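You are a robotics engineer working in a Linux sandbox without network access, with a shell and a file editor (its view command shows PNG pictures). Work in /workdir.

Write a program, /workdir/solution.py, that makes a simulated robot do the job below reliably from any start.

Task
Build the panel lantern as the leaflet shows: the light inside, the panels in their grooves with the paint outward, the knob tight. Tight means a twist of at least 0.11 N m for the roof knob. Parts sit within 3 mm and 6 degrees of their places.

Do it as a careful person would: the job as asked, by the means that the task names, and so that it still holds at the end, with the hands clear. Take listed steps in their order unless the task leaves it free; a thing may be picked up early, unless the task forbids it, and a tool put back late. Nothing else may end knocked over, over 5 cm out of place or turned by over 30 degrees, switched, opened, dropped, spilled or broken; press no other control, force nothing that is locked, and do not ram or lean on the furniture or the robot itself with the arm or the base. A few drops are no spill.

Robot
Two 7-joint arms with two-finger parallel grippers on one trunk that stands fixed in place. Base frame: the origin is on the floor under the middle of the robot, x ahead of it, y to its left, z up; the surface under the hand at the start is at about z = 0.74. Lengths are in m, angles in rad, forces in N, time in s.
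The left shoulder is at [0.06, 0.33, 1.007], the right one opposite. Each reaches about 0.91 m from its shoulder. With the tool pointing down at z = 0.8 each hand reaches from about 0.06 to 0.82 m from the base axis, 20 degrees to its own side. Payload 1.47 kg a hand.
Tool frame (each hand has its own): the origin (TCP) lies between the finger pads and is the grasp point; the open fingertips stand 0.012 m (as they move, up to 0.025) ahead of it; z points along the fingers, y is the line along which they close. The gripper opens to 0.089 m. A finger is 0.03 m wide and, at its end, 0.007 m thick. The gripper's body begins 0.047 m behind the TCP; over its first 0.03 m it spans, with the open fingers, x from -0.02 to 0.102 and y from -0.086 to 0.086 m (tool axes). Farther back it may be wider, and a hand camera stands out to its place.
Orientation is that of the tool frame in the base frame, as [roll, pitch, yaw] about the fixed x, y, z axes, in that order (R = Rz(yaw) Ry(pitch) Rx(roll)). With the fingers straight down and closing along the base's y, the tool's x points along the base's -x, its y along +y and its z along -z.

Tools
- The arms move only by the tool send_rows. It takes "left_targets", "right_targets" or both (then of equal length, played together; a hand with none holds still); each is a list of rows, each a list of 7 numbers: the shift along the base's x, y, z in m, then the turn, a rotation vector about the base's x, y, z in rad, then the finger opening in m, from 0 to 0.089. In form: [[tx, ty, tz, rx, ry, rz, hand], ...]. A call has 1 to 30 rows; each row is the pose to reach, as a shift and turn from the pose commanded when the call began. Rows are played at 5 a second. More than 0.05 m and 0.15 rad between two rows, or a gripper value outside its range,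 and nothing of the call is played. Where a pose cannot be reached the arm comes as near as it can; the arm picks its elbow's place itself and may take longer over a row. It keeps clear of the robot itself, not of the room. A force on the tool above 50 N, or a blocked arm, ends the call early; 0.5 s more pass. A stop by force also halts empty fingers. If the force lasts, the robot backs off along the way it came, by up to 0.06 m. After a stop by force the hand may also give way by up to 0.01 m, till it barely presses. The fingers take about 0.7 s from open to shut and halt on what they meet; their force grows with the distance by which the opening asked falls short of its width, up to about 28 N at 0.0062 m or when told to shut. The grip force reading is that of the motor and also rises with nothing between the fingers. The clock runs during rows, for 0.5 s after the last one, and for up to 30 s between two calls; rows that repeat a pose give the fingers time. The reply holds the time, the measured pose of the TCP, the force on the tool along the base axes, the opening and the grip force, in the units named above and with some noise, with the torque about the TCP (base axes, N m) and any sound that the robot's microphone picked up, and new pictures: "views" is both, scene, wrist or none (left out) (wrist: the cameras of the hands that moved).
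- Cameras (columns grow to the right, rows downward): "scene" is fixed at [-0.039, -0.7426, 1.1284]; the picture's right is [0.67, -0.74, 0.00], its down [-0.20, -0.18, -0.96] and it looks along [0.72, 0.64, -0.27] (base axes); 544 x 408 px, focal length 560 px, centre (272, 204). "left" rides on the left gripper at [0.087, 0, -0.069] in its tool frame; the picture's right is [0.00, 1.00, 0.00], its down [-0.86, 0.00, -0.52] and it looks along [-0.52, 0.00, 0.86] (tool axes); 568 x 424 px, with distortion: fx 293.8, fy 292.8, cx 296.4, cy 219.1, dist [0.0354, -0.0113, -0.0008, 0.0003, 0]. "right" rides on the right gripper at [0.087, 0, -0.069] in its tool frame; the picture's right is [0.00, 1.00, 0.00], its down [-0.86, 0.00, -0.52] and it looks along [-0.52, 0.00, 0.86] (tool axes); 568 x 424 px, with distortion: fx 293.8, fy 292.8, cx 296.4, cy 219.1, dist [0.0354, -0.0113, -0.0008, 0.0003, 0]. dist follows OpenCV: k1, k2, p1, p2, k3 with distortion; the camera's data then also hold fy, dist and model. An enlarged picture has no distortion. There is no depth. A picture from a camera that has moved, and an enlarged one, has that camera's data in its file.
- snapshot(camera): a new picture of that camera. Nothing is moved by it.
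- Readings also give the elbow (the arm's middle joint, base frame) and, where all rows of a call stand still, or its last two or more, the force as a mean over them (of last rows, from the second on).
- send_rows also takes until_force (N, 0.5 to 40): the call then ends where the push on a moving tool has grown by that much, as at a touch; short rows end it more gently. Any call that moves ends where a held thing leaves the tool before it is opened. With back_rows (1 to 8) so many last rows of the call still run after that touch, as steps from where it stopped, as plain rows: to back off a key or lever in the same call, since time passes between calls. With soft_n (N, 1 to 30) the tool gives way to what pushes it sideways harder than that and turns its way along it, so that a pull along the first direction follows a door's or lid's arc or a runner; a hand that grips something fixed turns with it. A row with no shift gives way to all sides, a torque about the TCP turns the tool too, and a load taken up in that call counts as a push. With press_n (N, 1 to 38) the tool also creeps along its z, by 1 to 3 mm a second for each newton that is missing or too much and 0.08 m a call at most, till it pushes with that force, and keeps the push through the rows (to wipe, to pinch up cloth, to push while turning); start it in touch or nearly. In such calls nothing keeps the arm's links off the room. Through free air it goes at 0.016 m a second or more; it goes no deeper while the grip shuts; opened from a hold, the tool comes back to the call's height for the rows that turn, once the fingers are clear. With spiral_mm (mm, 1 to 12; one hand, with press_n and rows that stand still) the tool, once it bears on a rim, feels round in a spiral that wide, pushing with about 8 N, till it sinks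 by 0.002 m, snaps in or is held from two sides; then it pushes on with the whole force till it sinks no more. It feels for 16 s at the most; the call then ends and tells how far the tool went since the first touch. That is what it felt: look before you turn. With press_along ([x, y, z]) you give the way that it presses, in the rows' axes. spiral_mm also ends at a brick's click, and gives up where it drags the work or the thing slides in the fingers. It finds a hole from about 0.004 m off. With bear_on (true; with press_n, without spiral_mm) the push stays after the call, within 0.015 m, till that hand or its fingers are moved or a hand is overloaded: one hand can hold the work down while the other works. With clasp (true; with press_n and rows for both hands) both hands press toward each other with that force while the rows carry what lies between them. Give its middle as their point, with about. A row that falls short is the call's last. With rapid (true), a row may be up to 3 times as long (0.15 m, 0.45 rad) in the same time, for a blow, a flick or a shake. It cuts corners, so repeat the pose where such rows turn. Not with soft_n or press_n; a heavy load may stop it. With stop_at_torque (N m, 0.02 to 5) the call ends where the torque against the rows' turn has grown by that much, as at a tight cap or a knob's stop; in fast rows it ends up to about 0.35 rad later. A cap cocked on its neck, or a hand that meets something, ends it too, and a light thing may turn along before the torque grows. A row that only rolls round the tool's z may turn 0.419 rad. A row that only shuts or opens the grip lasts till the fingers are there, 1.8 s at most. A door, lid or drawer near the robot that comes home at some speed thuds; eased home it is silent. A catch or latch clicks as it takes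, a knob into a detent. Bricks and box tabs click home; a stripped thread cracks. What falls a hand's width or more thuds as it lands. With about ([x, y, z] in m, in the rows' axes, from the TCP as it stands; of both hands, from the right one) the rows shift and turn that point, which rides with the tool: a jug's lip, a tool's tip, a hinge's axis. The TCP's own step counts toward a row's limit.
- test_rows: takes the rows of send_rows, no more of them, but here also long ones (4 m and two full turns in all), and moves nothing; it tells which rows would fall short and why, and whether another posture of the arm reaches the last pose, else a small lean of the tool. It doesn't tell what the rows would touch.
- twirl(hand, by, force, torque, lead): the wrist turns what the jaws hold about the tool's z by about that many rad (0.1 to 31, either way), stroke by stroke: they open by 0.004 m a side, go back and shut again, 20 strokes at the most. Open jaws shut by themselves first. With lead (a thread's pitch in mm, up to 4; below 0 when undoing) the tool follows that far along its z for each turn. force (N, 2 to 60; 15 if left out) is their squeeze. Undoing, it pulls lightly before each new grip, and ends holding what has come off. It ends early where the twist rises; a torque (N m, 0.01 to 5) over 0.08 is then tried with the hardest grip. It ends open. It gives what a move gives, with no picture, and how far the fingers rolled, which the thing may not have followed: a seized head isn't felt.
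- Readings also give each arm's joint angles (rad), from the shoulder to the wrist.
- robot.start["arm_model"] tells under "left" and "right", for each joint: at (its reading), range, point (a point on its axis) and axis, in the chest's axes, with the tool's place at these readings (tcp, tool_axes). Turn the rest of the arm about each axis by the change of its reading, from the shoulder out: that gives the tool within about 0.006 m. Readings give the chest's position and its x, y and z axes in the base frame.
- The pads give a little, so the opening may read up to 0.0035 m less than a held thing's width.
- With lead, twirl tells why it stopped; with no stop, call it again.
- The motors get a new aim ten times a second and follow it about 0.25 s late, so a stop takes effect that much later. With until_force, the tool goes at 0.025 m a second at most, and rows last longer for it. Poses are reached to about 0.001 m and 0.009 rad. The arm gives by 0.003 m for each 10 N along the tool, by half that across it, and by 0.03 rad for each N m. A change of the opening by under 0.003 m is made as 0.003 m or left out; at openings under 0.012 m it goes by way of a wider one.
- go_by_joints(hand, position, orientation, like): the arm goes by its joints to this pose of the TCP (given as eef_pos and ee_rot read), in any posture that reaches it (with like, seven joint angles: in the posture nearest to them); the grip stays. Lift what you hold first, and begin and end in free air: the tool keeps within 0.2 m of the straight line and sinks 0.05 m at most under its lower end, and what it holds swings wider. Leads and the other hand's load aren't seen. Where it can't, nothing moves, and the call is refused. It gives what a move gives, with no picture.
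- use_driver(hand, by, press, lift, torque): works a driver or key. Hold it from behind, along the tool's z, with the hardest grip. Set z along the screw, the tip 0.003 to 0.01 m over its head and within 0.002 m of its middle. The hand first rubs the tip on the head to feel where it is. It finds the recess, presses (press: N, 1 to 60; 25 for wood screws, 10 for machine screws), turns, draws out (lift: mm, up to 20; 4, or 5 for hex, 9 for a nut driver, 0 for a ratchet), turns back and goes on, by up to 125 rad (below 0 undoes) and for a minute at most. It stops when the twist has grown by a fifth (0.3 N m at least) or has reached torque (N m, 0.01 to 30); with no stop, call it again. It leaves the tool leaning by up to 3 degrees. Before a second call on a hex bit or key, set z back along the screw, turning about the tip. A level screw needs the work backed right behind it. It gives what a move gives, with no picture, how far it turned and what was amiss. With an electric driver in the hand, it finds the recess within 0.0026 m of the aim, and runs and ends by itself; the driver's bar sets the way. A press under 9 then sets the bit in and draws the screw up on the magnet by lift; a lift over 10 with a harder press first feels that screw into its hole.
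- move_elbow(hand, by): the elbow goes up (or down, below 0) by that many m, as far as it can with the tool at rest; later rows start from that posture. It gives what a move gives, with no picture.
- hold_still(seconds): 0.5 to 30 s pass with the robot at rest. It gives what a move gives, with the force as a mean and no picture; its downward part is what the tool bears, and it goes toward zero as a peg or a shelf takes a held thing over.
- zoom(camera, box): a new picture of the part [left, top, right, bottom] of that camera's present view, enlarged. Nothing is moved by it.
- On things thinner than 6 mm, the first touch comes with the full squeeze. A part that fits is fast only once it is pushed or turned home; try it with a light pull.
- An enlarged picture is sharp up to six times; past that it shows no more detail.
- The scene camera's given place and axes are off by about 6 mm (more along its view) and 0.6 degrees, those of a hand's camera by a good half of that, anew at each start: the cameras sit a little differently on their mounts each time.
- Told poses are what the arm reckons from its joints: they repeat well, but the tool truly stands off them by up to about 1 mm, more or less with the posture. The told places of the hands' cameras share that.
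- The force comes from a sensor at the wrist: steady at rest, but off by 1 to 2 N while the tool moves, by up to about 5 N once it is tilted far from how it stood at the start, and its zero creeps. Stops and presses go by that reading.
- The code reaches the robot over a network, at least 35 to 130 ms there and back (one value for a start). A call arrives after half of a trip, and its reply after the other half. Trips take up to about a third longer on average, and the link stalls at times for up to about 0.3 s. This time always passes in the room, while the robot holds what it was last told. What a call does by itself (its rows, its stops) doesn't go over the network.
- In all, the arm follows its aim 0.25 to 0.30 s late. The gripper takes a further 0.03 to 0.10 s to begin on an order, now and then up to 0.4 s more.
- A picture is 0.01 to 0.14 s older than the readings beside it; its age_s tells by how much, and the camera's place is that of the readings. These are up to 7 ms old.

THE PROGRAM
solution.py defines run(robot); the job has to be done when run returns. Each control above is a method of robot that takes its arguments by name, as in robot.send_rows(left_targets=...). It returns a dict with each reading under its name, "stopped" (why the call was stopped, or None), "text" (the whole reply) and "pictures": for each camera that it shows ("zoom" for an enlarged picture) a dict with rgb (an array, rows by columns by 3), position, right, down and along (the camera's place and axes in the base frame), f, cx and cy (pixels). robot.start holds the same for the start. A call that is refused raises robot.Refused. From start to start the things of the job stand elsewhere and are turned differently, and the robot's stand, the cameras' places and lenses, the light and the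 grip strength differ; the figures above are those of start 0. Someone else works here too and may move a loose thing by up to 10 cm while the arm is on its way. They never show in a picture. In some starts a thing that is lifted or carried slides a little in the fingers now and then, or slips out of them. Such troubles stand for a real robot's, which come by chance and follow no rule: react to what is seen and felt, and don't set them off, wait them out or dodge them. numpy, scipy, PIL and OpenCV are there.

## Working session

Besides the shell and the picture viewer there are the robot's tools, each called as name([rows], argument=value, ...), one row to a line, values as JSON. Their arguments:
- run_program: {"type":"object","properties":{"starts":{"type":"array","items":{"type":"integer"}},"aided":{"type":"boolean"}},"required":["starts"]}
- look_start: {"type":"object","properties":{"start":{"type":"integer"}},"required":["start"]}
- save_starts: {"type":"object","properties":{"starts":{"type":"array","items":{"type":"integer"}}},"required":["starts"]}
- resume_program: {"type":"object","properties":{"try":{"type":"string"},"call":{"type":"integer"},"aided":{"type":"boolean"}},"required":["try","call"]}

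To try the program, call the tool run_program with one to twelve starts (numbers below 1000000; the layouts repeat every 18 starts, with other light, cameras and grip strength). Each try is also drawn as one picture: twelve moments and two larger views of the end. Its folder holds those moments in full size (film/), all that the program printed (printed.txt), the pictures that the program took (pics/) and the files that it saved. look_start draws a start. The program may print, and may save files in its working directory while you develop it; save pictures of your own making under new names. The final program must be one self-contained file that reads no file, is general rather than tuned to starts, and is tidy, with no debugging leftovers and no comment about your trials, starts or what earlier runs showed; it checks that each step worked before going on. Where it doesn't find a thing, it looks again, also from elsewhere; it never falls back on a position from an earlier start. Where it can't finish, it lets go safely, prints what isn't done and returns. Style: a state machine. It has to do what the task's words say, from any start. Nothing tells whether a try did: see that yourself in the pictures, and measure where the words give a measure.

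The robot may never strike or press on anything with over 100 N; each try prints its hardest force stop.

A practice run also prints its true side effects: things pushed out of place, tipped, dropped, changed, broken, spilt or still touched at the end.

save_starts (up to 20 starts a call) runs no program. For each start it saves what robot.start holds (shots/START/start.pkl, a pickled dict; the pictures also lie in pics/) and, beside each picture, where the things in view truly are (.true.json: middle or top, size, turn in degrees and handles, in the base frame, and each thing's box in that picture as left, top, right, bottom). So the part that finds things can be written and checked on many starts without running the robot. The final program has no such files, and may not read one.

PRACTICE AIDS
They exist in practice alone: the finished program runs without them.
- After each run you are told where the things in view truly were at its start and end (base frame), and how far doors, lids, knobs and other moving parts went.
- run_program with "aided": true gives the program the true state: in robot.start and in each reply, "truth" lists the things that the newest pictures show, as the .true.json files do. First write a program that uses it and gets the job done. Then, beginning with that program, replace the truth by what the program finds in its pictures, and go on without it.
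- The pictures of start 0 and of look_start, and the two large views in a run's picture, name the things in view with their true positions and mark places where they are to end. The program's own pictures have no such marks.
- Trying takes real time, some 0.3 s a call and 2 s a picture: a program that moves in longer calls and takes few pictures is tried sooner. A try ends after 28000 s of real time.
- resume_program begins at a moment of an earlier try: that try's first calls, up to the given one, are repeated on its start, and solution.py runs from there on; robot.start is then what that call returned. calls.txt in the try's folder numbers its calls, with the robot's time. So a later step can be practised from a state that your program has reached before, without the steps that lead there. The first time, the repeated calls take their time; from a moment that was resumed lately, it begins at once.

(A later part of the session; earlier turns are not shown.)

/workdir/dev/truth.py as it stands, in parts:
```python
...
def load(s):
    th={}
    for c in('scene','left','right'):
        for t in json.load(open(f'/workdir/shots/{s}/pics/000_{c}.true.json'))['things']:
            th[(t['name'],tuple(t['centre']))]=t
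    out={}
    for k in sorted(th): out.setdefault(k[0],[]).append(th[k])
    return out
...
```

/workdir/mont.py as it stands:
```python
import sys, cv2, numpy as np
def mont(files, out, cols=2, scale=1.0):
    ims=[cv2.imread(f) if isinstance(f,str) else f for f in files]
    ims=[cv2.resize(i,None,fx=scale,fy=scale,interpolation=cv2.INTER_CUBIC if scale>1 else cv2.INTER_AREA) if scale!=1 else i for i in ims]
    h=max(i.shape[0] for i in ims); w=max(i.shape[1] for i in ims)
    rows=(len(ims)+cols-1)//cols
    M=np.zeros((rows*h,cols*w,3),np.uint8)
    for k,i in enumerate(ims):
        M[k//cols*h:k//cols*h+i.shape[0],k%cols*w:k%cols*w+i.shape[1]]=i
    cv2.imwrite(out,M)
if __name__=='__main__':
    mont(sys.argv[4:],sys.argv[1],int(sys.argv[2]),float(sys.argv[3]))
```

run_program(starts=[0,4,8,9,12,13,14,16], aided=true)

```text
start 0: the program ran to its end; ended at 9 s after 4 calls; force stops 0; side effects: none; picture: runs/008_start0/film.png
truly, at the start (base frame, m): lantern base middle [0.704, -0.036, 0.751], turned 178.0 degrees; battery tea light middle [0.614, 0.244, 0.758], turned 39.0 degrees; grooved post middle [0.673, -0.194, 0.806], turned -82.0 degrees; grooved post middle [0.681, -0.253, 0.806], turned 98.0 degrees; grooved post middle [0.733, -0.186, 0.806], turned 8.0 degrees; grooved post middle [0.741, -0.245, 0.806], turned -172.0 degrees; poured panel middle [0.537, 0.118, 0.792], turned -81.0 degrees; poured panel middle [0.584, 0.126, 0.792], turned -81.0 degrees; poured panel middle [0.626, 0.133, 0.792], turned -81.0 degrees; poured panel middle [0.673, 0.14, 0.792], turned -81.0 degrees; lantern roof middle [0.657, -0.386, 0.76], turned 26.0 degrees; roof knob middle [0.549, -0.041, 0.754], turned -74.0 degrees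; slotted block middle [0.605, 0.129, 0.751], turned -81.0 degrees; post block middle [0.707, -0.22, 0.752], turned -82.0 degrees
truly, at the end (base frame, m): lantern base middle [0.704, -0.036, 0.751], turned 178.0 degrees; battery tea light middle [0.614, 0.244, 0.758], turned 39.0 degrees; grooved post middle [0.673, -0.194, 0.806], turned -82.0 degrees; grooved post middle [0.681, -0.253, 0.806], turned 98.0 degrees; grooved post middle [0.733, -0.186, 0.806], turned 8.0 degrees; grooved post middle [0.741, -0.245, 0.806], turned -172.0 degrees; poured panel middle [0.537, 0.118, 0.792], turned -81.0 degrees; poured panel middle [0.584, 0.126, 0.792], turned -81.0 degrees; poured panel middle [0.626, 0.133, 0.792], turned -81.0 degrees; poured panel middle [0.673, 0.14, 0.792], turned -81.0 degrees; lantern roof middle [0.657, -0.386, 0.76], turned 26.0 degrees; roof knob middle [0.549, -0.041, 0.754], turned -74.0 degrees; slotted block middle [0.605, 0.129, 0.751], turned -81.0 degrees; post block middle [0.707, -0.22, 0.752], turned -82.0 degrees
left [ 0.59  -0.328 -0.063  2.196 -0.374  0.845  0.714] (np.float64(0.24306876431641433), np.float64(0.44037815903084726)) 8.6
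right [ 0.18  -0.485  0.035  2.346 -0.126  0.771  0.283] (np.float64(0.2790583240347877), np.float64(-0.18730447997667446)) 8.6

start 4: the program ran to its end; ended at 8 s after 4 calls; force stops 0; side effects: none; picture: runs/008_start4/film.png
truly, at the start (base frame, m): lantern base middle [0.698, -0.075, 0.751], turned -70.0 degrees; battery tea light middle [0.524, 0.0, 0.758], turned 5.0 degrees; grooved post middle [0.706, -0.298, 0.806], turned -87.0 degrees; grooved post middle [0.709, -0.358, 0.806], turned 93.0 degrees; grooved post middle [0.766, -0.295, 0.806], turned 3.0 degrees; grooved post middle [0.769, -0.354, 0.806], turned -177.0 degrees; poured panel middle [0.635, 0.147, 0.792], turned -103.0 degrees; poured panel middle [0.681, 0.137, 0.792], turned -103.0 degrees; poured panel middle [0.722, 0.127, 0.792], turned -103.0 degrees; poured panel middle [0.768, 0.117, 0.792], turned -103.0 degrees; lantern roof middle [0.586, -0.309, 0.76], turned -87.0 degrees; roof knob middle [0.502, -0.149, 0.754], turned 77.0 degrees; slotted block middle [0.701, 0.132, 0.751], turned -103.0 degrees
truly, at the end (base frame, m): lantern base middle [0.698, -0.075, 0.751], turned -70.0 degrees; battery tea light middle [0.524, 0.0, 0.758], turned 5.0 degrees; grooved post middle [0.706, -0.298, 0.806], turned -87.0 degrees; grooved post middle [0.709, -0.358, 0.806], turned 93.0 degrees; grooved post middle [0.766, -0.295, 0.806], turned 3.0 degrees; grooved post middle [0.769, -0.354, 0.806], turned -177.0 degrees; poured panel middle [0.635, 0.147, 0.792], turned -103.0 degrees; poured panel middle [0.681, 0.137, 0.792], turned -103.0 degrees; poured panel middle [0.722, 0.127, 0.792], turned -103.0 degrees; poured panel middle [0.768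, 0.117, 0.792], turned -103.0 degrees; lantern roof middle [0.586, -0.309, 0.76], turned -87.0 degrees; roof knob middle [0.502, -0.149, 0.754], turned 77.0 degrees; slotted block middle [0.701, 0.132, 0.751], turned -103.0 degrees; post block middle [0.737, -0.326, 0.752], turned -87.0 degrees
left [ 0.724 -0.332 -0.18   2.192 -0.424  0.857  0.75 ] (np.float64(0.24279173753807026), np.float64(0.43993239853487953)) 8.2
right [ 0.176 -0.487  0.038  2.347 -0.131  0.77   0.29 ] (np.float64(0.2790854381280879), np.float64(-0.19187092697425448)) 8.2

start 8: the program ran to its end; ended at 9 s after 4 calls; force stops 0; side effects: none; picture: runs/008_start8/film.png
truly, at the start (base frame, m): lantern base middle [0.664, -0.064, 0.751], turned 115.0 degrees; battery tea light middle [0.5, -0.096, 0.758], turned -17.0 degrees; grooved post middle [0.675, -0.222, 0.806], turned -86.0 degrees; grooved post middle [0.679, -0.282, 0.806], turned 94.0 degrees; grooved post middle [0.735, -0.218, 0.806], turned 4.0 degrees; grooved post middle [0.739, -0.278, 0.806], turned -176.0 degrees; poured panel middle [0.572, 0.19, 0.792], turned -120.0 degrees; poured panel middle [0.613, 0.167, 0.792], turned -120.0 degrees; poured panel middle [0.65, 0.145, 0.792], turned -120.0 degrees; poured panel middle [0.691, 0.122, 0.792], turned -120.0 degrees; lantern roof middle [0.548, -0.361, 0.76], turned -119.0 degrees; roof knob middle [0.816, -0.411, 0.754], turned 58.0 degrees; post block middle [0.707, -0.25, 0.752], turned -86.0 degrees; slotted block middle [0.632, 0.156, 0.751], turned -120.0 degrees
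truly, at the end (base frame, m): lantern base middle [0.664, -0.064, 0.751], turned 115.0 degrees; battery tea light middle [0.5, -0.096, 0.758], turned -17.0 degrees; grooved post middle [0.675, -0.222, 0.806], turned -86.0 degrees; grooved post middle [0.679, -0.282, 0.806], turned 94.0 degrees; grooved post middle [0.735, -0.218, 0.806], turned 4.0 degrees; grooved post middle [0.739, -0.278, 0.806], turned -176.0 degrees; poured panel middle [0.572, 0.19, 0.792], turned -120.0 degrees; poured panel middle [0.613, 0.167, 0.792], turned -120.0 degrees; poured panel middle [0.65, 0.145, 0.792], turned -120.0 degrees; poured panel middle [0.691, 0.122, 0.792], turned -120.0 degrees; lantern roof middle [0.548, -0.361, 0.76], turned -119.0 degrees; roof knob middle [0.816, -0.411, 0.754], turned 58.0 degrees; slotted block middle [0.632, 0.156, 0.751], turned -120.0 degrees; post block middle [0.707, -0.25, 0.752], turned -86.0 degrees
left [ 0.607 -0.326 -0.08   2.192 -0.374  0.846  0.714] (np.float64(0.24138422970212187), np.float64(0.439651354039747)) 8.6
right [ 0.176 -0.487  0.035  2.347 -0.127  0.771  0.281] (np.float64(0.2788181972195087), np.float64(-0.18449131713813346)) 8.6

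start 9: the program ran to its end; ended at 6 s after 4 calls; force stops 0; side effects: none; picture: runs/008_start9/film.png
truly, at the start (base frame, m): lantern base middle [0.629, -0.02, 0.751], turned -168.0 degrees; battery tea light middle [0.479, 0.265, 0.758], turned -89.0 degrees; grooved post middle [0.608, -0.225, 0.806], turned -79.0 degrees; grooved post middle [0.619, -0.284, 0.806], turned 101.0 degrees; grooved post middle [0.667, -0.214, 0.806], turned 11.0 degrees; grooved post middle [0.678, -0.273, 0.806], turned -169.0 degrees; poured panel middle [0.576, 0.14, 0.792], turned -67.0 degrees; poured panel middle [0.62, 0.158, 0.792], turned -67.0 degrees; poured panel middle [0.659, 0.175, 0.792], turned -67.0 degrees; poured panel middle [0.703, 0.193, 0.792], turned -67.0 degrees; lantern roof middle [0.489, -0.316, 0.76], turned 93.0 degrees; roof knob middle [0.663, -0.399, 0.754], turned -88.0 degrees; peg board middle [0.618, 0.715, 0.753], turned -90.0 degrees
truly, at the end (base frame, m): lantern base middle [0.629, -0.02, 0.751], turned -168.0 degrees; battery tea light middle [0.479, 0.265, 0.758], turned -89.0 degrees; grooved post middle [0.608, -0.225, 0.806], turned -79.0 degrees; grooved post middle [0.619, -0.284, 0.806], turned 101.0 degrees; grooved post middle [0.667, -0.214, 0.806], turned 11.0 degrees; grooved post middle [0.678, -0.273, 0.806], turned -169.0 degrees; poured panel middle [0.576, 0.14, 0.792], turned -67.0 degrees; poured panel middle [0.62, 0.158, 0.792], turned -67.0 degrees; poured panel middle [0.659, 0.175, 0.792], turned -67.0 degrees; poured panel middle [0.703, 0.193, 0.792], turned -67.0 degrees; lantern roof middle [0.489, -0.316, 0.76], turned 93.0 degrees; roof knob middle [0.663, -0.399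, 0.754], turned -88.0 degrees; post block middle [0.643, -0.249, 0.752], turned -79.0 degrees; slotted block middle [0.64, 0.166, 0.751], turned -67.0 degrees
left [ 0.6   -0.325 -0.072  2.194 -0.374  0.846  0.714] (np.float64(0.24189260678172114), np.float64(0.4400328196325144)) 6.1
right [ 0.164 -0.487  0.049  2.349 -0.122  0.768  0.281] (np.float64(0.2792726832380761), np.float64(-0.18891180269172067)) 6.1

start 12: the program ran to its end; ended at 8 s after 4 calls; force stops 0; side effects: none; picture: runs/008_start12/film.png
truly, at the start (base frame, m): lantern base middle [0.651, -0.071, 0.751], turned -82.0 degrees; battery tea light middle [0.524, 0.01, 0.758], turned -82.0 degrees; grooved post middle [0.721, -0.196, 0.806], turned -93.0 degrees; grooved post middle [0.718, -0.256, 0.806], turned 87.0 degrees; grooved post middle [0.781, -0.2, 0.806], turned -3.0 degrees; grooved post middle [0.778, -0.259, 0.806], turned 177.0 degrees; poured panel middle [0.613, 0.136, 0.792], turned -117.0 degrees; poured panel middle [0.655, 0.115, 0.792], turned -117.0 degrees; poured panel middle [0.693, 0.096, 0.792], turned -117.0 degrees; poured panel middle [0.735, 0.075, 0.792], turned -117.0 degrees; lantern roof middle [0.559, -0.419, 0.76], turned -123.0 degrees; roof knob middle [0.743, -0.412, 0.754], turned -36.0 degrees; slotted block middle [0.674, 0.106, 0.751], turned -117.0 degrees
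truly, at the end (base frame, m): lantern base middle [0.651, -0.071, 0.751], turned -82.0 degrees; battery tea light middle [0.524, 0.01, 0.758], turned -82.0 degrees; grooved post middle [0.721, -0.196, 0.806], turned -93.0 degrees; grooved post middle [0.718, -0.256, 0.806], turned 87.0 degrees; grooved post middle [0.781, -0.2, 0.806], turned -3.0 degrees; grooved post middle [0.778, -0.259, 0.806], turned 177.0 degrees; poured panel middle [0.613, 0.136, 0.792], turned -117.0 degrees; poured panel middle [0.655, 0.115, 0.792], turned -117.0 degrees; poured panel middle [0.693, 0.096, 0.792], turned -117.0 degrees; poured panel middle [0.735, 0.075, 0.792], turned -117.0 degrees; lantern roof middle [0.559, -0.419, 0.76], turned -123.0 degrees; roof knob middle [0.743, -0.412, 0.754], turned -36.0 degrees; slotted block middle [0.674, 0.106, 0.751], turned -117.0 degrees; post block middle [0.75, -0.228, 0.752], turned -93.0 degrees
left [ 0.623 -0.326 -0.093  2.192 -0.38   0.85   0.716] (np.float64(0.24158219761530958), np.float64(0.4387405317097568)) 8.2
right [ 0.183 -0.485  0.031  2.344 -0.129  0.775  0.284] (np.float64(0.277984527832887), np.float64(-0.18745861292213728)) 8.2

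start 13: the program ran to its end; ended at 9 s after 4 calls; force stops 0; side effects: none; picture: runs/008_start13/film.png
truly, at the start (base frame, m): lantern base middle [0.567, -0.204, 0.751], turned -20.0 degrees; battery tea light middle [0.611, 0.225, 0.758], turned 18.0 degrees; grooved post middle [0.699, -0.232, 0.806], turned -81.0 degrees; grooved post middle [0.709, -0.292, 0.806], turned 99.0 degrees; grooved post middle [0.758, -0.223, 0.806], turned 9.0 degrees; grooved post middle [0.768, -0.282, 0.806], turned -171.0 degrees; poured panel middle [0.607, 0.113, 0.792], turned -122.0 degrees; poured panel middle [0.646, 0.087, 0.792], turned -122.0 degrees; poured panel middle [0.683, 0.064, 0.792], turned -122.0 degrees; poured panel middle [0.723, 0.039, 0.792], turned -122.0 degrees; lantern roof middle [0.613, -0.47, 0.76], turned 7.0 degrees; roof knob middle [0.619, -0.33, 0.754], turned -112.0 degrees; slotted block middle [0.665, 0.076, 0.751], turned -122.0 degrees; post block middle [0.734, -0.257, 0.752], turned -81.0 degrees
truly, at the end (base frame, m): lantern base middle [0.567, -0.204, 0.751], turned -20.0 degrees; battery tea light middle [0.611, 0.225, 0.758], turned 18.0 degrees; grooved post middle [0.699, -0.232, 0.806], turned -81.0 degrees; grooved post middle [0.709, -0.292, 0.806], turned 99.0 degrees; grooved post middle [0.758, -0.223, 0.806], turned 9.0 degrees; grooved post middle [0.768, -0.282, 0.806], turned -171.0 degrees; poured panel middle [0.607, 0.113, 0.792], turned -122.0 degrees; poured panel middle [0.646, 0.087, 0.792], turned -122.0 degrees; poured panel middle [0.683, 0.064, 0.792], turned -122.0 degrees; poured panel middle [0.723, 0.039, 0.792], turned -122.0 degrees; lantern roof middle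 [0.613, -0.47, 0.76], turned 7.0 degrees; roof knob middle [0.619, -0.33, 0.754], turned -112.0 degrees; slotted block middle [0.665, 0.076, 0.751], turned -122.0 degrees; post block middle [0.734, -0.257, 0.752], turned -81.0 degrees
left [ 0.593 -0.328 -0.068  2.196 -0.367  0.843  0.707] (np.float64(0.24295592227969626), np.float64(0.4381890459635268)) 8.4
right [ 0.183 -0.485  0.031  2.347 -0.134  0.77   0.293] (np.float64(0.27910263391323636), np.float64(-0.19148447564219465)) 8.4

start 14: the program ran to its end; ended at 9 s after 4 calls; force stops 0; side effects: none; picture: runs/008_start14/film.png
truly, at the start (base frame, m): lantern base middle [0.508, -0.018, 0.751], turned 83.0 degrees; battery tea light middle [0.69, -0.009, 0.758], turned 163.0 degrees; grooved post middle [0.627, -0.076, 0.806], turned -98.0 degrees; grooved post middle [0.619, -0.135, 0.806], turned 82.0 degrees; grooved post middle [0.686, -0.084, 0.806], turned -8.0 degrees; grooved post middle [0.678, -0.143, 0.806], turned 172.0 degrees; poured panel middle [0.518, 0.204, 0.792], turned -106.0 degrees; poured panel middle [0.563, 0.191, 0.792], turned -106.0 degrees; poured panel middle [0.604, 0.18, 0.792], turned -106.0 degrees; poured panel middle [0.65, 0.167, 0.792], turned -106.0 degrees; lantern roof middle [0.496, -0.192, 0.76], turned -89.0 degrees; roof knob middle [0.759, -0.339, 0.754], turned 71.0 degrees; slotted block middle [0.584, 0.186, 0.751], turned -106.0 degrees; post block middle [0.652, -0.11, 0.752], turned -98.0 degrees
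truly, at the end (base frame, m): lantern base middle [0.508, -0.018, 0.751], turned 83.0 degrees; battery tea light middle [0.69, -0.009, 0.758], turned 163.0 degrees; grooved post middle [0.627, -0.076, 0.806], turned -98.0 degrees; grooved post middle [0.619, -0.135, 0.806], turned 82.0 degrees; grooved post middle [0.686, -0.084, 0.806], turned -8.0 degrees; grooved post middle [0.678, -0.143, 0.806], turned 172.0 degrees; poured panel middle [0.518, 0.204, 0.792], turned -106.0 degrees; poured panel middle [0.563, 0.191, 0.792], turned -106.0 degrees; poured panel middle [0.604, 0.18, 0.792], turned -106.0 degrees; poured panel middle [0.65, 0.167, 0.792], turned -106.0 degrees; lantern roof middle [0.496, -0.192, 0.76], turned -89.0 degrees; roof knob middle [0.759, -0.339, 0.754], turned 71.0 degrees; slotted block middle [0.584, 0.186, 0.751], turned -106.0 degrees; post block middle [0.652, -0.11, 0.752], turned -98.0 degrees
left [ 0.646 -0.325 -0.112  2.19  -0.394  0.852  0.726] (np.float64(0.2419806781749524), np.float64(0.4385731936688797)) 8.4
right [ 0.175 -0.487  0.042  2.346 -0.129  0.773  0.281] (np.float64(0.27885142985679245), np.float64(-0.1830978903006225)) 8.4

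start 16: the program ran to its end; ended at 9 s after 4 calls; force stops 0; side effects: none; picture: runs/008_start16/film.png
truly, at the start (base frame, m): lantern base middle [0.538, 0.01, 0.751], turned -92.0 degrees; battery tea light middle [0.497, 0.18, 0.758], turned 86.0 degrees; grooved post middle [0.595, -0.169, 0.806], turned -91.0 degrees; grooved post middle [0.594, -0.229, 0.806], turned 89.0 degrees; grooved post middle [0.655, -0.17, 0.806], turned -1.0 degrees; grooved post middle [0.654, -0.23, 0.806], turned 179.0 degrees; poured panel middle [0.586, 0.154, 0.792], turned -87.0 degrees; poured panel middle [0.633, 0.157, 0.792], turned -87.0 degrees; poured panel middle [0.676, 0.159, 0.792], turned -87.0 degrees; poured panel middle [0.723, 0.162, 0.792], turned -87.0 degrees; lantern roof middle [0.69, -0.438, 0.76], turned -140.0 degrees; roof knob middle [0.527, -0.343, 0.754], turned -169.0 degrees; post block middle [0.624, -0.199, 0.752], turned -91.0 degrees; slotted block middle [0.655, 0.158, 0.751], turned -87.0 degrees
truly, at the end (base frame, m): lantern base middle [0.538, 0.01, 0.751], turned -92.0 degrees; battery tea light middle [0.497, 0.18, 0.758], turned 86.0 degrees; grooved post middle [0.595, -0.169, 0.806], turned -91.0 degrees; grooved post middle [0.594, -0.229, 0.806], turned 89.0 degrees; grooved post middle [0.655, -0.17, 0.806], turned -1.0 degrees; grooved post middle [0.654, -0.23, 0.806], turned 179.0 degrees; poured panel middle [0.586, 0.154, 0.792], turned -87.0 degrees; poured panel middle [0.633, 0.157, 0.792], turned -87.0 degrees; poured panel middle [0.676, 0.159, 0.792], turned -87.0 degrees; poured panel middle [0.723, 0.162, 0.792], turned -87.0 degrees; lantern roof middle [0.69, -0.438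, 0.76], turned -140.0 degrees; roof knob middle [0.527, -0.343, 0.754], turned -169.0 degrees; post block middle [0.624, -0.199, 0.752], turned -91.0 degrees; slotted block middle [0.655, 0.158, 0.751], turned -87.0 degrees
left [ 0.604 -0.325 -0.073  2.192 -0.375  0.846  0.712] (np.float64(0.24162373448515517), np.float64(0.43631125197433873)) 8.3
right [ 0.178 -0.487  0.037  2.346 -0.127  0.771  0.288] (np.float64(0.27875858864446246), np.float64(-0.19277009800452952)) 8.3
```

```bash
cd /workdir; ls runs; cat runs/008*/printed.txt runs/011*/printed.txt; python3 - <<'EOF'
import pickle,glob
from mont import mont
ims=[]
for f in sorted(glob.glob('runs/*/log.pkl'))[-8:][:6]:
    ims+=[e[1]['rgb'][...,::-1].copy() for e in pickle.load(open(f,'rb'))]
mont(ims,'pics/a.png',4,0.75)
EOF
```

```text
002_start0
003_start3
004_start3
005_start3
006_start3
007_start3
008_start0
008_start12
008_start13
008_start14
008_start16
008_start4
008_start8
008_start9
left [ 0.59  -0.328 -0.063  2.196 -0.374  0.845  0.714] (np.float64(0.24306876431641433), np.float64(0.44037815903084726)) 8.6
right [ 0.18  -0.485  0.035  2.346 -0.126  0.771  0.283] (np.float64(0.2790583240347877), np.float64(-0.18730447997667446)) 8.6
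left [ 0.623 -0.326 -0.093  2.192 -0.38   0.85   0.716] (np.float64(0.24158219761530958), np.float64(0.4387405317097568)) 8.2
right [ 0.183 -0.485  0.031  2.344 -0.129  0.775  0.284] (np.float64(0.277984527832887), np.float64(-0.18745861292213728)) 8.2
left [ 0.593 -0.328 -0.068  2.196 -0.367  0.843  0.707] (np.float64(0.24295592227969626), np.float64(0.4381890459635268)) 8.4
right [ 0.183 -0.485  0.031  2.347 -0.134  0.77   0.293] (np.float64(0.27910263391323636), np.float64(-0.19148447564219465)) 8.4
left [ 0.646 -0.325 -0.112  2.19  -0.394  0.852  0.726] (np.float64(0.2419806781749524), np.float64(0.4385731936688797)) 8.4
right [ 0.175 -0.487  0.042  2.346 -0.129  0.773  0.281] (np.float64(0.27885142985679245), np.float64(-0.1830978903006225)) 8.4
left [ 0.604 -0.325 -0.073  2.192 -0.375  0.846  0.712] (np.float64(0.24162373448515517), np.float64(0.43631125197433873)) 8.3
right [ 0.178 -0.487  0.037  2.346 -0.127  0.771  0.288] (np.float64(0.27875858864446246), np.float64(-0.19277009800452952)) 8.3
left [ 0.724 -0.332 -0.18   2.192 -0.424  0.857  0.75 ] (np.float64(0.24279173753807026), np.float64(0.43993239853487953)) 8.2
right [ 0.176 -0.487  0.038  2.347 -0.131  0.77   0.29 ] (np.float64(0.2790854381280879), np.float64(-0.19187092697425448)) 8.2
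left [ 0.607 -0.326 -0.08   2.192 -0.374  0.846  0.714] (np.float64(0.24138422970212187), np.float64(0.439651354039747)) 8.6
right [ 0.176 -0.487  0.035  2.347 -0.127  0.771  0.281] (np.float64(0.2788181972195087), np.float64(-0.18449131713813346)) 8.6
left [ 0.6   -0.325 -0.072  2.194 -0.374  0.846  0.714] (np.float64(0.24189260678172114), np.float64(0.4400328196325144)) 6.1
right [ 0.164 -0.487  0.049  2.349 -0.122  0.768  0.281] (np.float64(0.2792726832380761), np.float64(-0.18891180269172067)) 6.1cat: 'runs/011*/printed.txt': No such file or directory
```

View /workdir/pics/a.png

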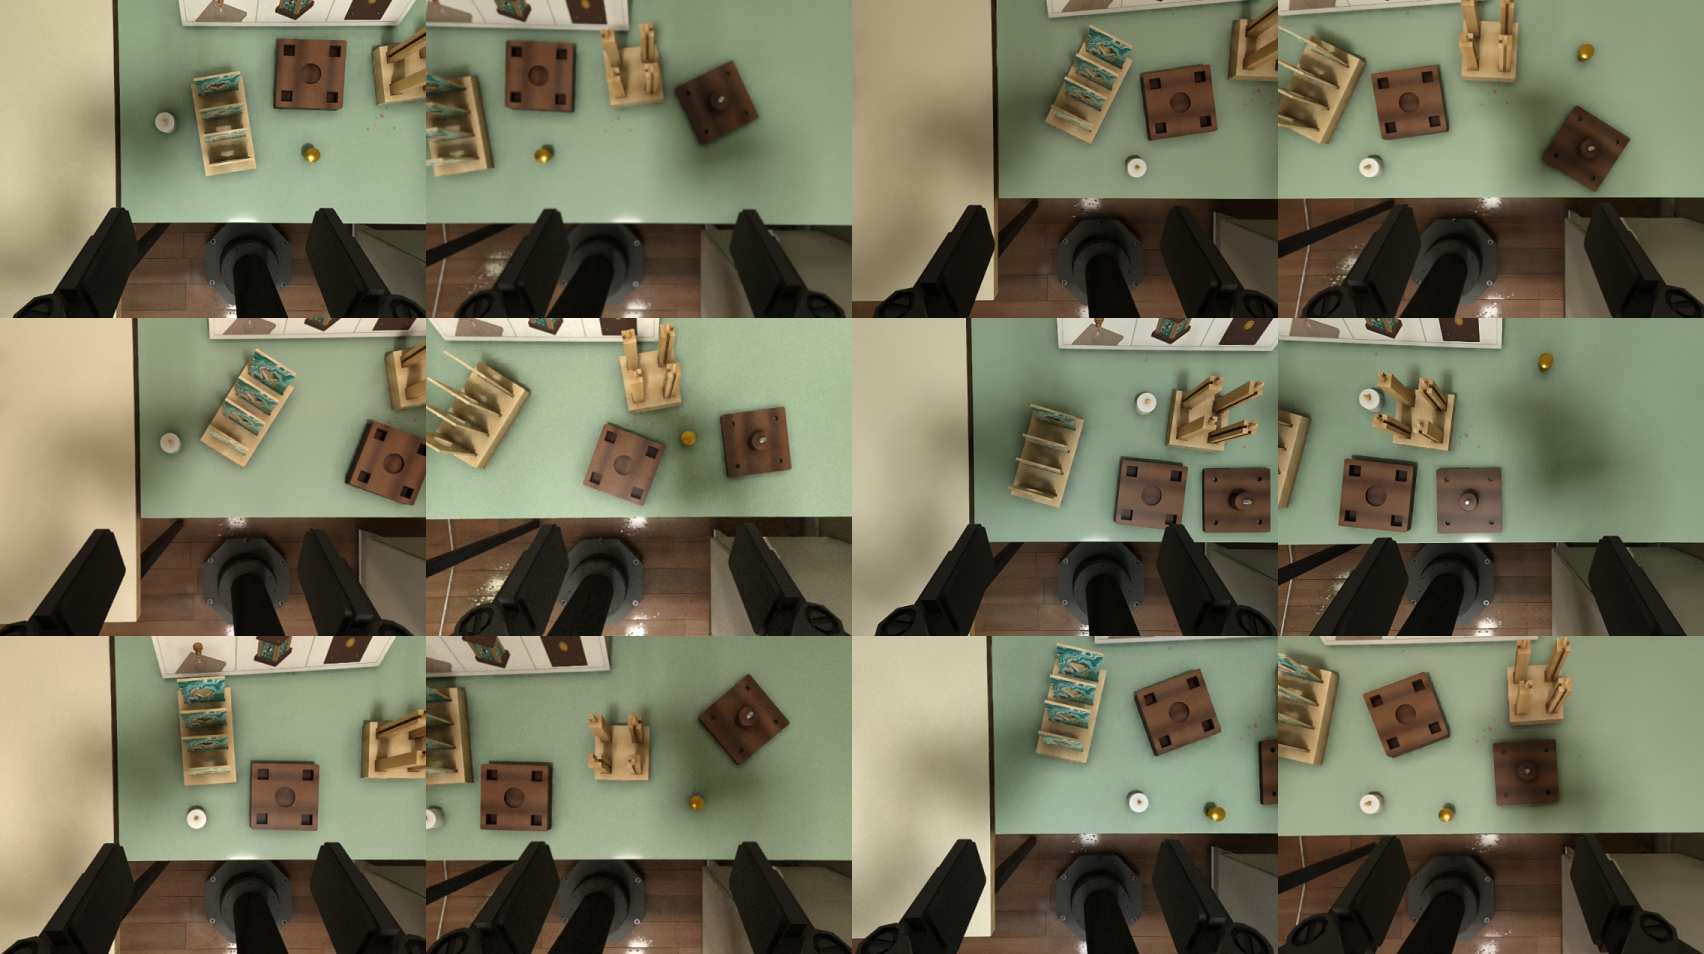

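```bash
cd /workdir && ls -la . src dev && cat src/10_geometry.py
```

```text
.:
total 48
drwxr-xr-x  8 agent agent  4096 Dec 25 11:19 .
drwxr-xr-x 22 root  root   4096 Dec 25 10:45 ..
drwxr-xr-x  2 agent agent  4096 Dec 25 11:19 dev
-rw-r--r--  1 agent agent   643 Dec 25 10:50 mont.py
drwxr-xr-x  2 agent agent  4096 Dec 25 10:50 pics
drwxr-xr-x 16 agent agent  4096 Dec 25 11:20 runs
drwxr-xr-x 20 agent agent  4096 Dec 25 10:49 shots
-rw-r--r--  1 agent agent 11146 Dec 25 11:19 solution.py
drwxr-xr-x  2 agent agent  4096 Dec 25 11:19 src
drwxr-xr-x  3 agent agent  4096 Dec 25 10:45 start0

dev:
total 48
drwxr-xr-x 2 agent agent 4096 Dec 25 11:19 .
drwxr-xr-x 8 agent agent 4096 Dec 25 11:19 ..
-rw-r--r-- 1 agent agent 1555 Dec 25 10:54 e1.py
-rw-r--r-- 1 agent agent 1805 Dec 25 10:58 e2.py
-rw-r--r-- 1 agent agent  775 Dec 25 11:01 e3.py
-rw-r--r-- 1 agent agent 1360 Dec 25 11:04 e4.py
-rw-r--r-- 1 agent agent 2055 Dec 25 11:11 e5.py
-rw-r--r-- 1 agent agent  452 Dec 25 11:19 e6.py
-rw-r--r-- 1 agent agent 2964 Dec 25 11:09 fit0.py
-rw-r--r-- 1 agent agent  649 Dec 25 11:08 rect.py
-rw-r--r-- 1 agent agent  397 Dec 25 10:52 truth.py
-rw-r--r-- 1 agent agent 2790 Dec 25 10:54 xlib.py

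src:
total 24
drwxr-xr-x 2 agent agent 4096 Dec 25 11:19 .
drwxr-xr-x 8 agent agent 4096 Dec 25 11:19 ..
-rw-r--r-- 1 agent agent 4920 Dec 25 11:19 10_geometry.py
-rw-r--r-- 1 agent agent 5774 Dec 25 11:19 40_arm.py
"""Builds the panel lantern: base, light, four posts, four panels, roof, knob.

Things are found by fitting their outlines to the pictures of the hands' cameras.
A state machine takes one part after the other through pick, align, insert and check.
Lengths are in m and angles in rad, unless a name or a comment says otherwise.
"""
import itertools

import cv2
import numpy as np
from scipy.ndimage import gaussian_filter1d
from scipy.spatial.transform import Rotation

MM = 0.001
DEG = np.pi / 180
QUARTER = np.pi / 2
TABLE_Z = 0.74
UP = np.array([0.0, 0.0, 1.0])
CORNERS = ((1, 1), (-1, 1), (-1, -1), (1, -1))


class Trouble(Exception):
    """A step did not work."""


# ---------------------------------------------------------------- poses

def pose(place=(0, 0, 0), turn=(0, 0, 0)):
    """A 4 x 4 pose from a place and a rotation vector."""
    m = np.eye(4)
    m[:3, :3] = cv2.Rodrigues(np.array(turn, float))[0]
    m[:3, 3] = place
    return m


def upright(x, y, z, yaw=0.0):
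    return pose((x, y, z), (0, 0, yaw))


def inverse(m):
    out = np.eye(4)
    out[:3, :3] = m[:3, :3].T
    out[:3, 3] = -m[:3, :3].T @ m[:3, 3]
    return out


def carry(m, points):
    """Points given in the frame m, in the frame that m is given in."""
    return np.asarray(points) @ m[:3, :3].T + m[:3, 3]


def shifted(m, by):
    out = m.copy()
    out[:3, 3] += by
    return out


def turn_between(a, b):
    return Rotation.from_matrix(b[:3, :3] @ a[:3, :3].T).as_rotvec()


def yaw_of(m):
    return np.arctan2(m[1, 0], m[0, 0])


def lean_of(m):
    return np.arccos(np.clip(m[2, 2], -1, 1))


def wrap(angle, period=2 * np.pi):
    return (angle + period / 2) % period - period / 2


def length(v):
    return float(np.linalg.norm(v))


FINGERS_DOWN = np.diag([1.0, -1.0, -1.0])


def tool_pose(place, heading, tilt=0.0, roll=0.0):
    """Fingers down, the camera toward `heading`; `tilt` swings the fingers to the camera's side."""
    m = pose(place)
    m[:3, :3] = Rotation.from_euler('ZXY', [heading, roll, -tilt]).as_matrix() @ FINGERS_DOWN
    return m


def tool_angles(m):
    heading, roll, pitch = Rotation.from_matrix(m[:3, :3] @ FINGERS_DOWN).as_euler('ZXY')
    return np.array([heading, -pitch, roll])


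# ---------------------------------------------------------------- solids

def boxes(*spans):
    """Boxes as [low corner, high corner], from spans (x0, x1, y0, y1, z0, z1) in mm."""
    return np.sort(np.array(spans, float).reshape(-1, 3, 2), axis=2).transpose(0, 2, 1) * MM


def round_boxes(radius, z0, z1):
    """Spans of three boxes that together come close to an upright cylinder."""
    return [(-a * radius, a * radius, -b * radius, b * radius, z0, z1)
            for a, b in ((0.97, 0.35), (0.73, 0.73), (0.35, 0.97))]


def skin(solids, step=8 * MM):
    """Points all over the faces of some boxes."""
    out = []
    for low, high in solids:
        axes = [np.linspace(a, b, int(np.ceil((b - a) / step)) + 1) for a, b in zip(low, high)]
        grid = np.stack(np.meshgrid(*axes), -1).reshape(-1, 3)
        out.append(grid[(np.isclose(grid, low) | np.isclose(grid, high)).any(1)])
    return np.concatenate(out)


def distance_to(points, frame, solids):
    """How far each point is from the nearest of the boxes; below 0 inside."""
    local = carry(inverse(frame), points)[:, None]
    beyond = np.maximum(solids[:, 0] - local, local - solids[:, 1])
    return (np.linalg.norm(np.maximum(beyond, 0), axis=2) + np.minimum(beyond.max(2), 0)).min(1)


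def hidden_by(points, eye, frame, solids, grow):
    """Which points the boxes, grown on all sides, hide from the eye."""
    back = inverse(frame)
    start = carry(back, eye)
    way = carry(back, points) - start
    way = np.where(np.abs(way) < 1e-9, 1e-9, way)[:, None]
    a, b = (solids[:, 0] - grow - start) / way, (solids[:, 1] + grow - start) / way
    enter, leave = np.minimum(a, b).max(2), np.maximum(a, b).min(2)
    return ((enter < leave) & (enter < 1) & (leave > 0)).any(1)


def tip_ahead(gap):
    """How far the fingertips stand ahead of the TCP."""
    return 0.0247 - 0.0127 * (max(gap, 0) / 0.089) ** 2.6


def finger_boxes(gap):
    g, tip = gap / 2 / MM, tip_ahead(gap) / MM
    spans = []
    for s in (1, -1):
        spans += [(-15, 15, s * g, s * (g + 7), tip - 52, tip),
                  (-10, 10, s * g, s * (g + 15), tip - 50, tip - 12),
                  (-14, 14, s * g, s * (g + 22), tip - 60, tip - 42),
                  (-9, 9, s * g, s * (g + 38), tip - 72, tip - 52),
                  (-9, 9, s * g, s * (55 + 0.72 * g), tip - 100, tip - 61)]
    return boxes(*spans)


HAND_BOXES = boxes((-30, 30, -52, 52, -160, -47), (-56, -30, -20, 20, -118, -72),
                   (66, 104, -22, 22, -102, -58), (30, 80, -8, 8, -125, -82), (-45, 45, -45, 45, -290, -160))
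HAND_SKIN = skin(HAND_BOXES, 12 * MM)


def hand_skin(gap):
    return np.concatenate([skin(finger_boxes(gap)), HAND_SKIN])
```

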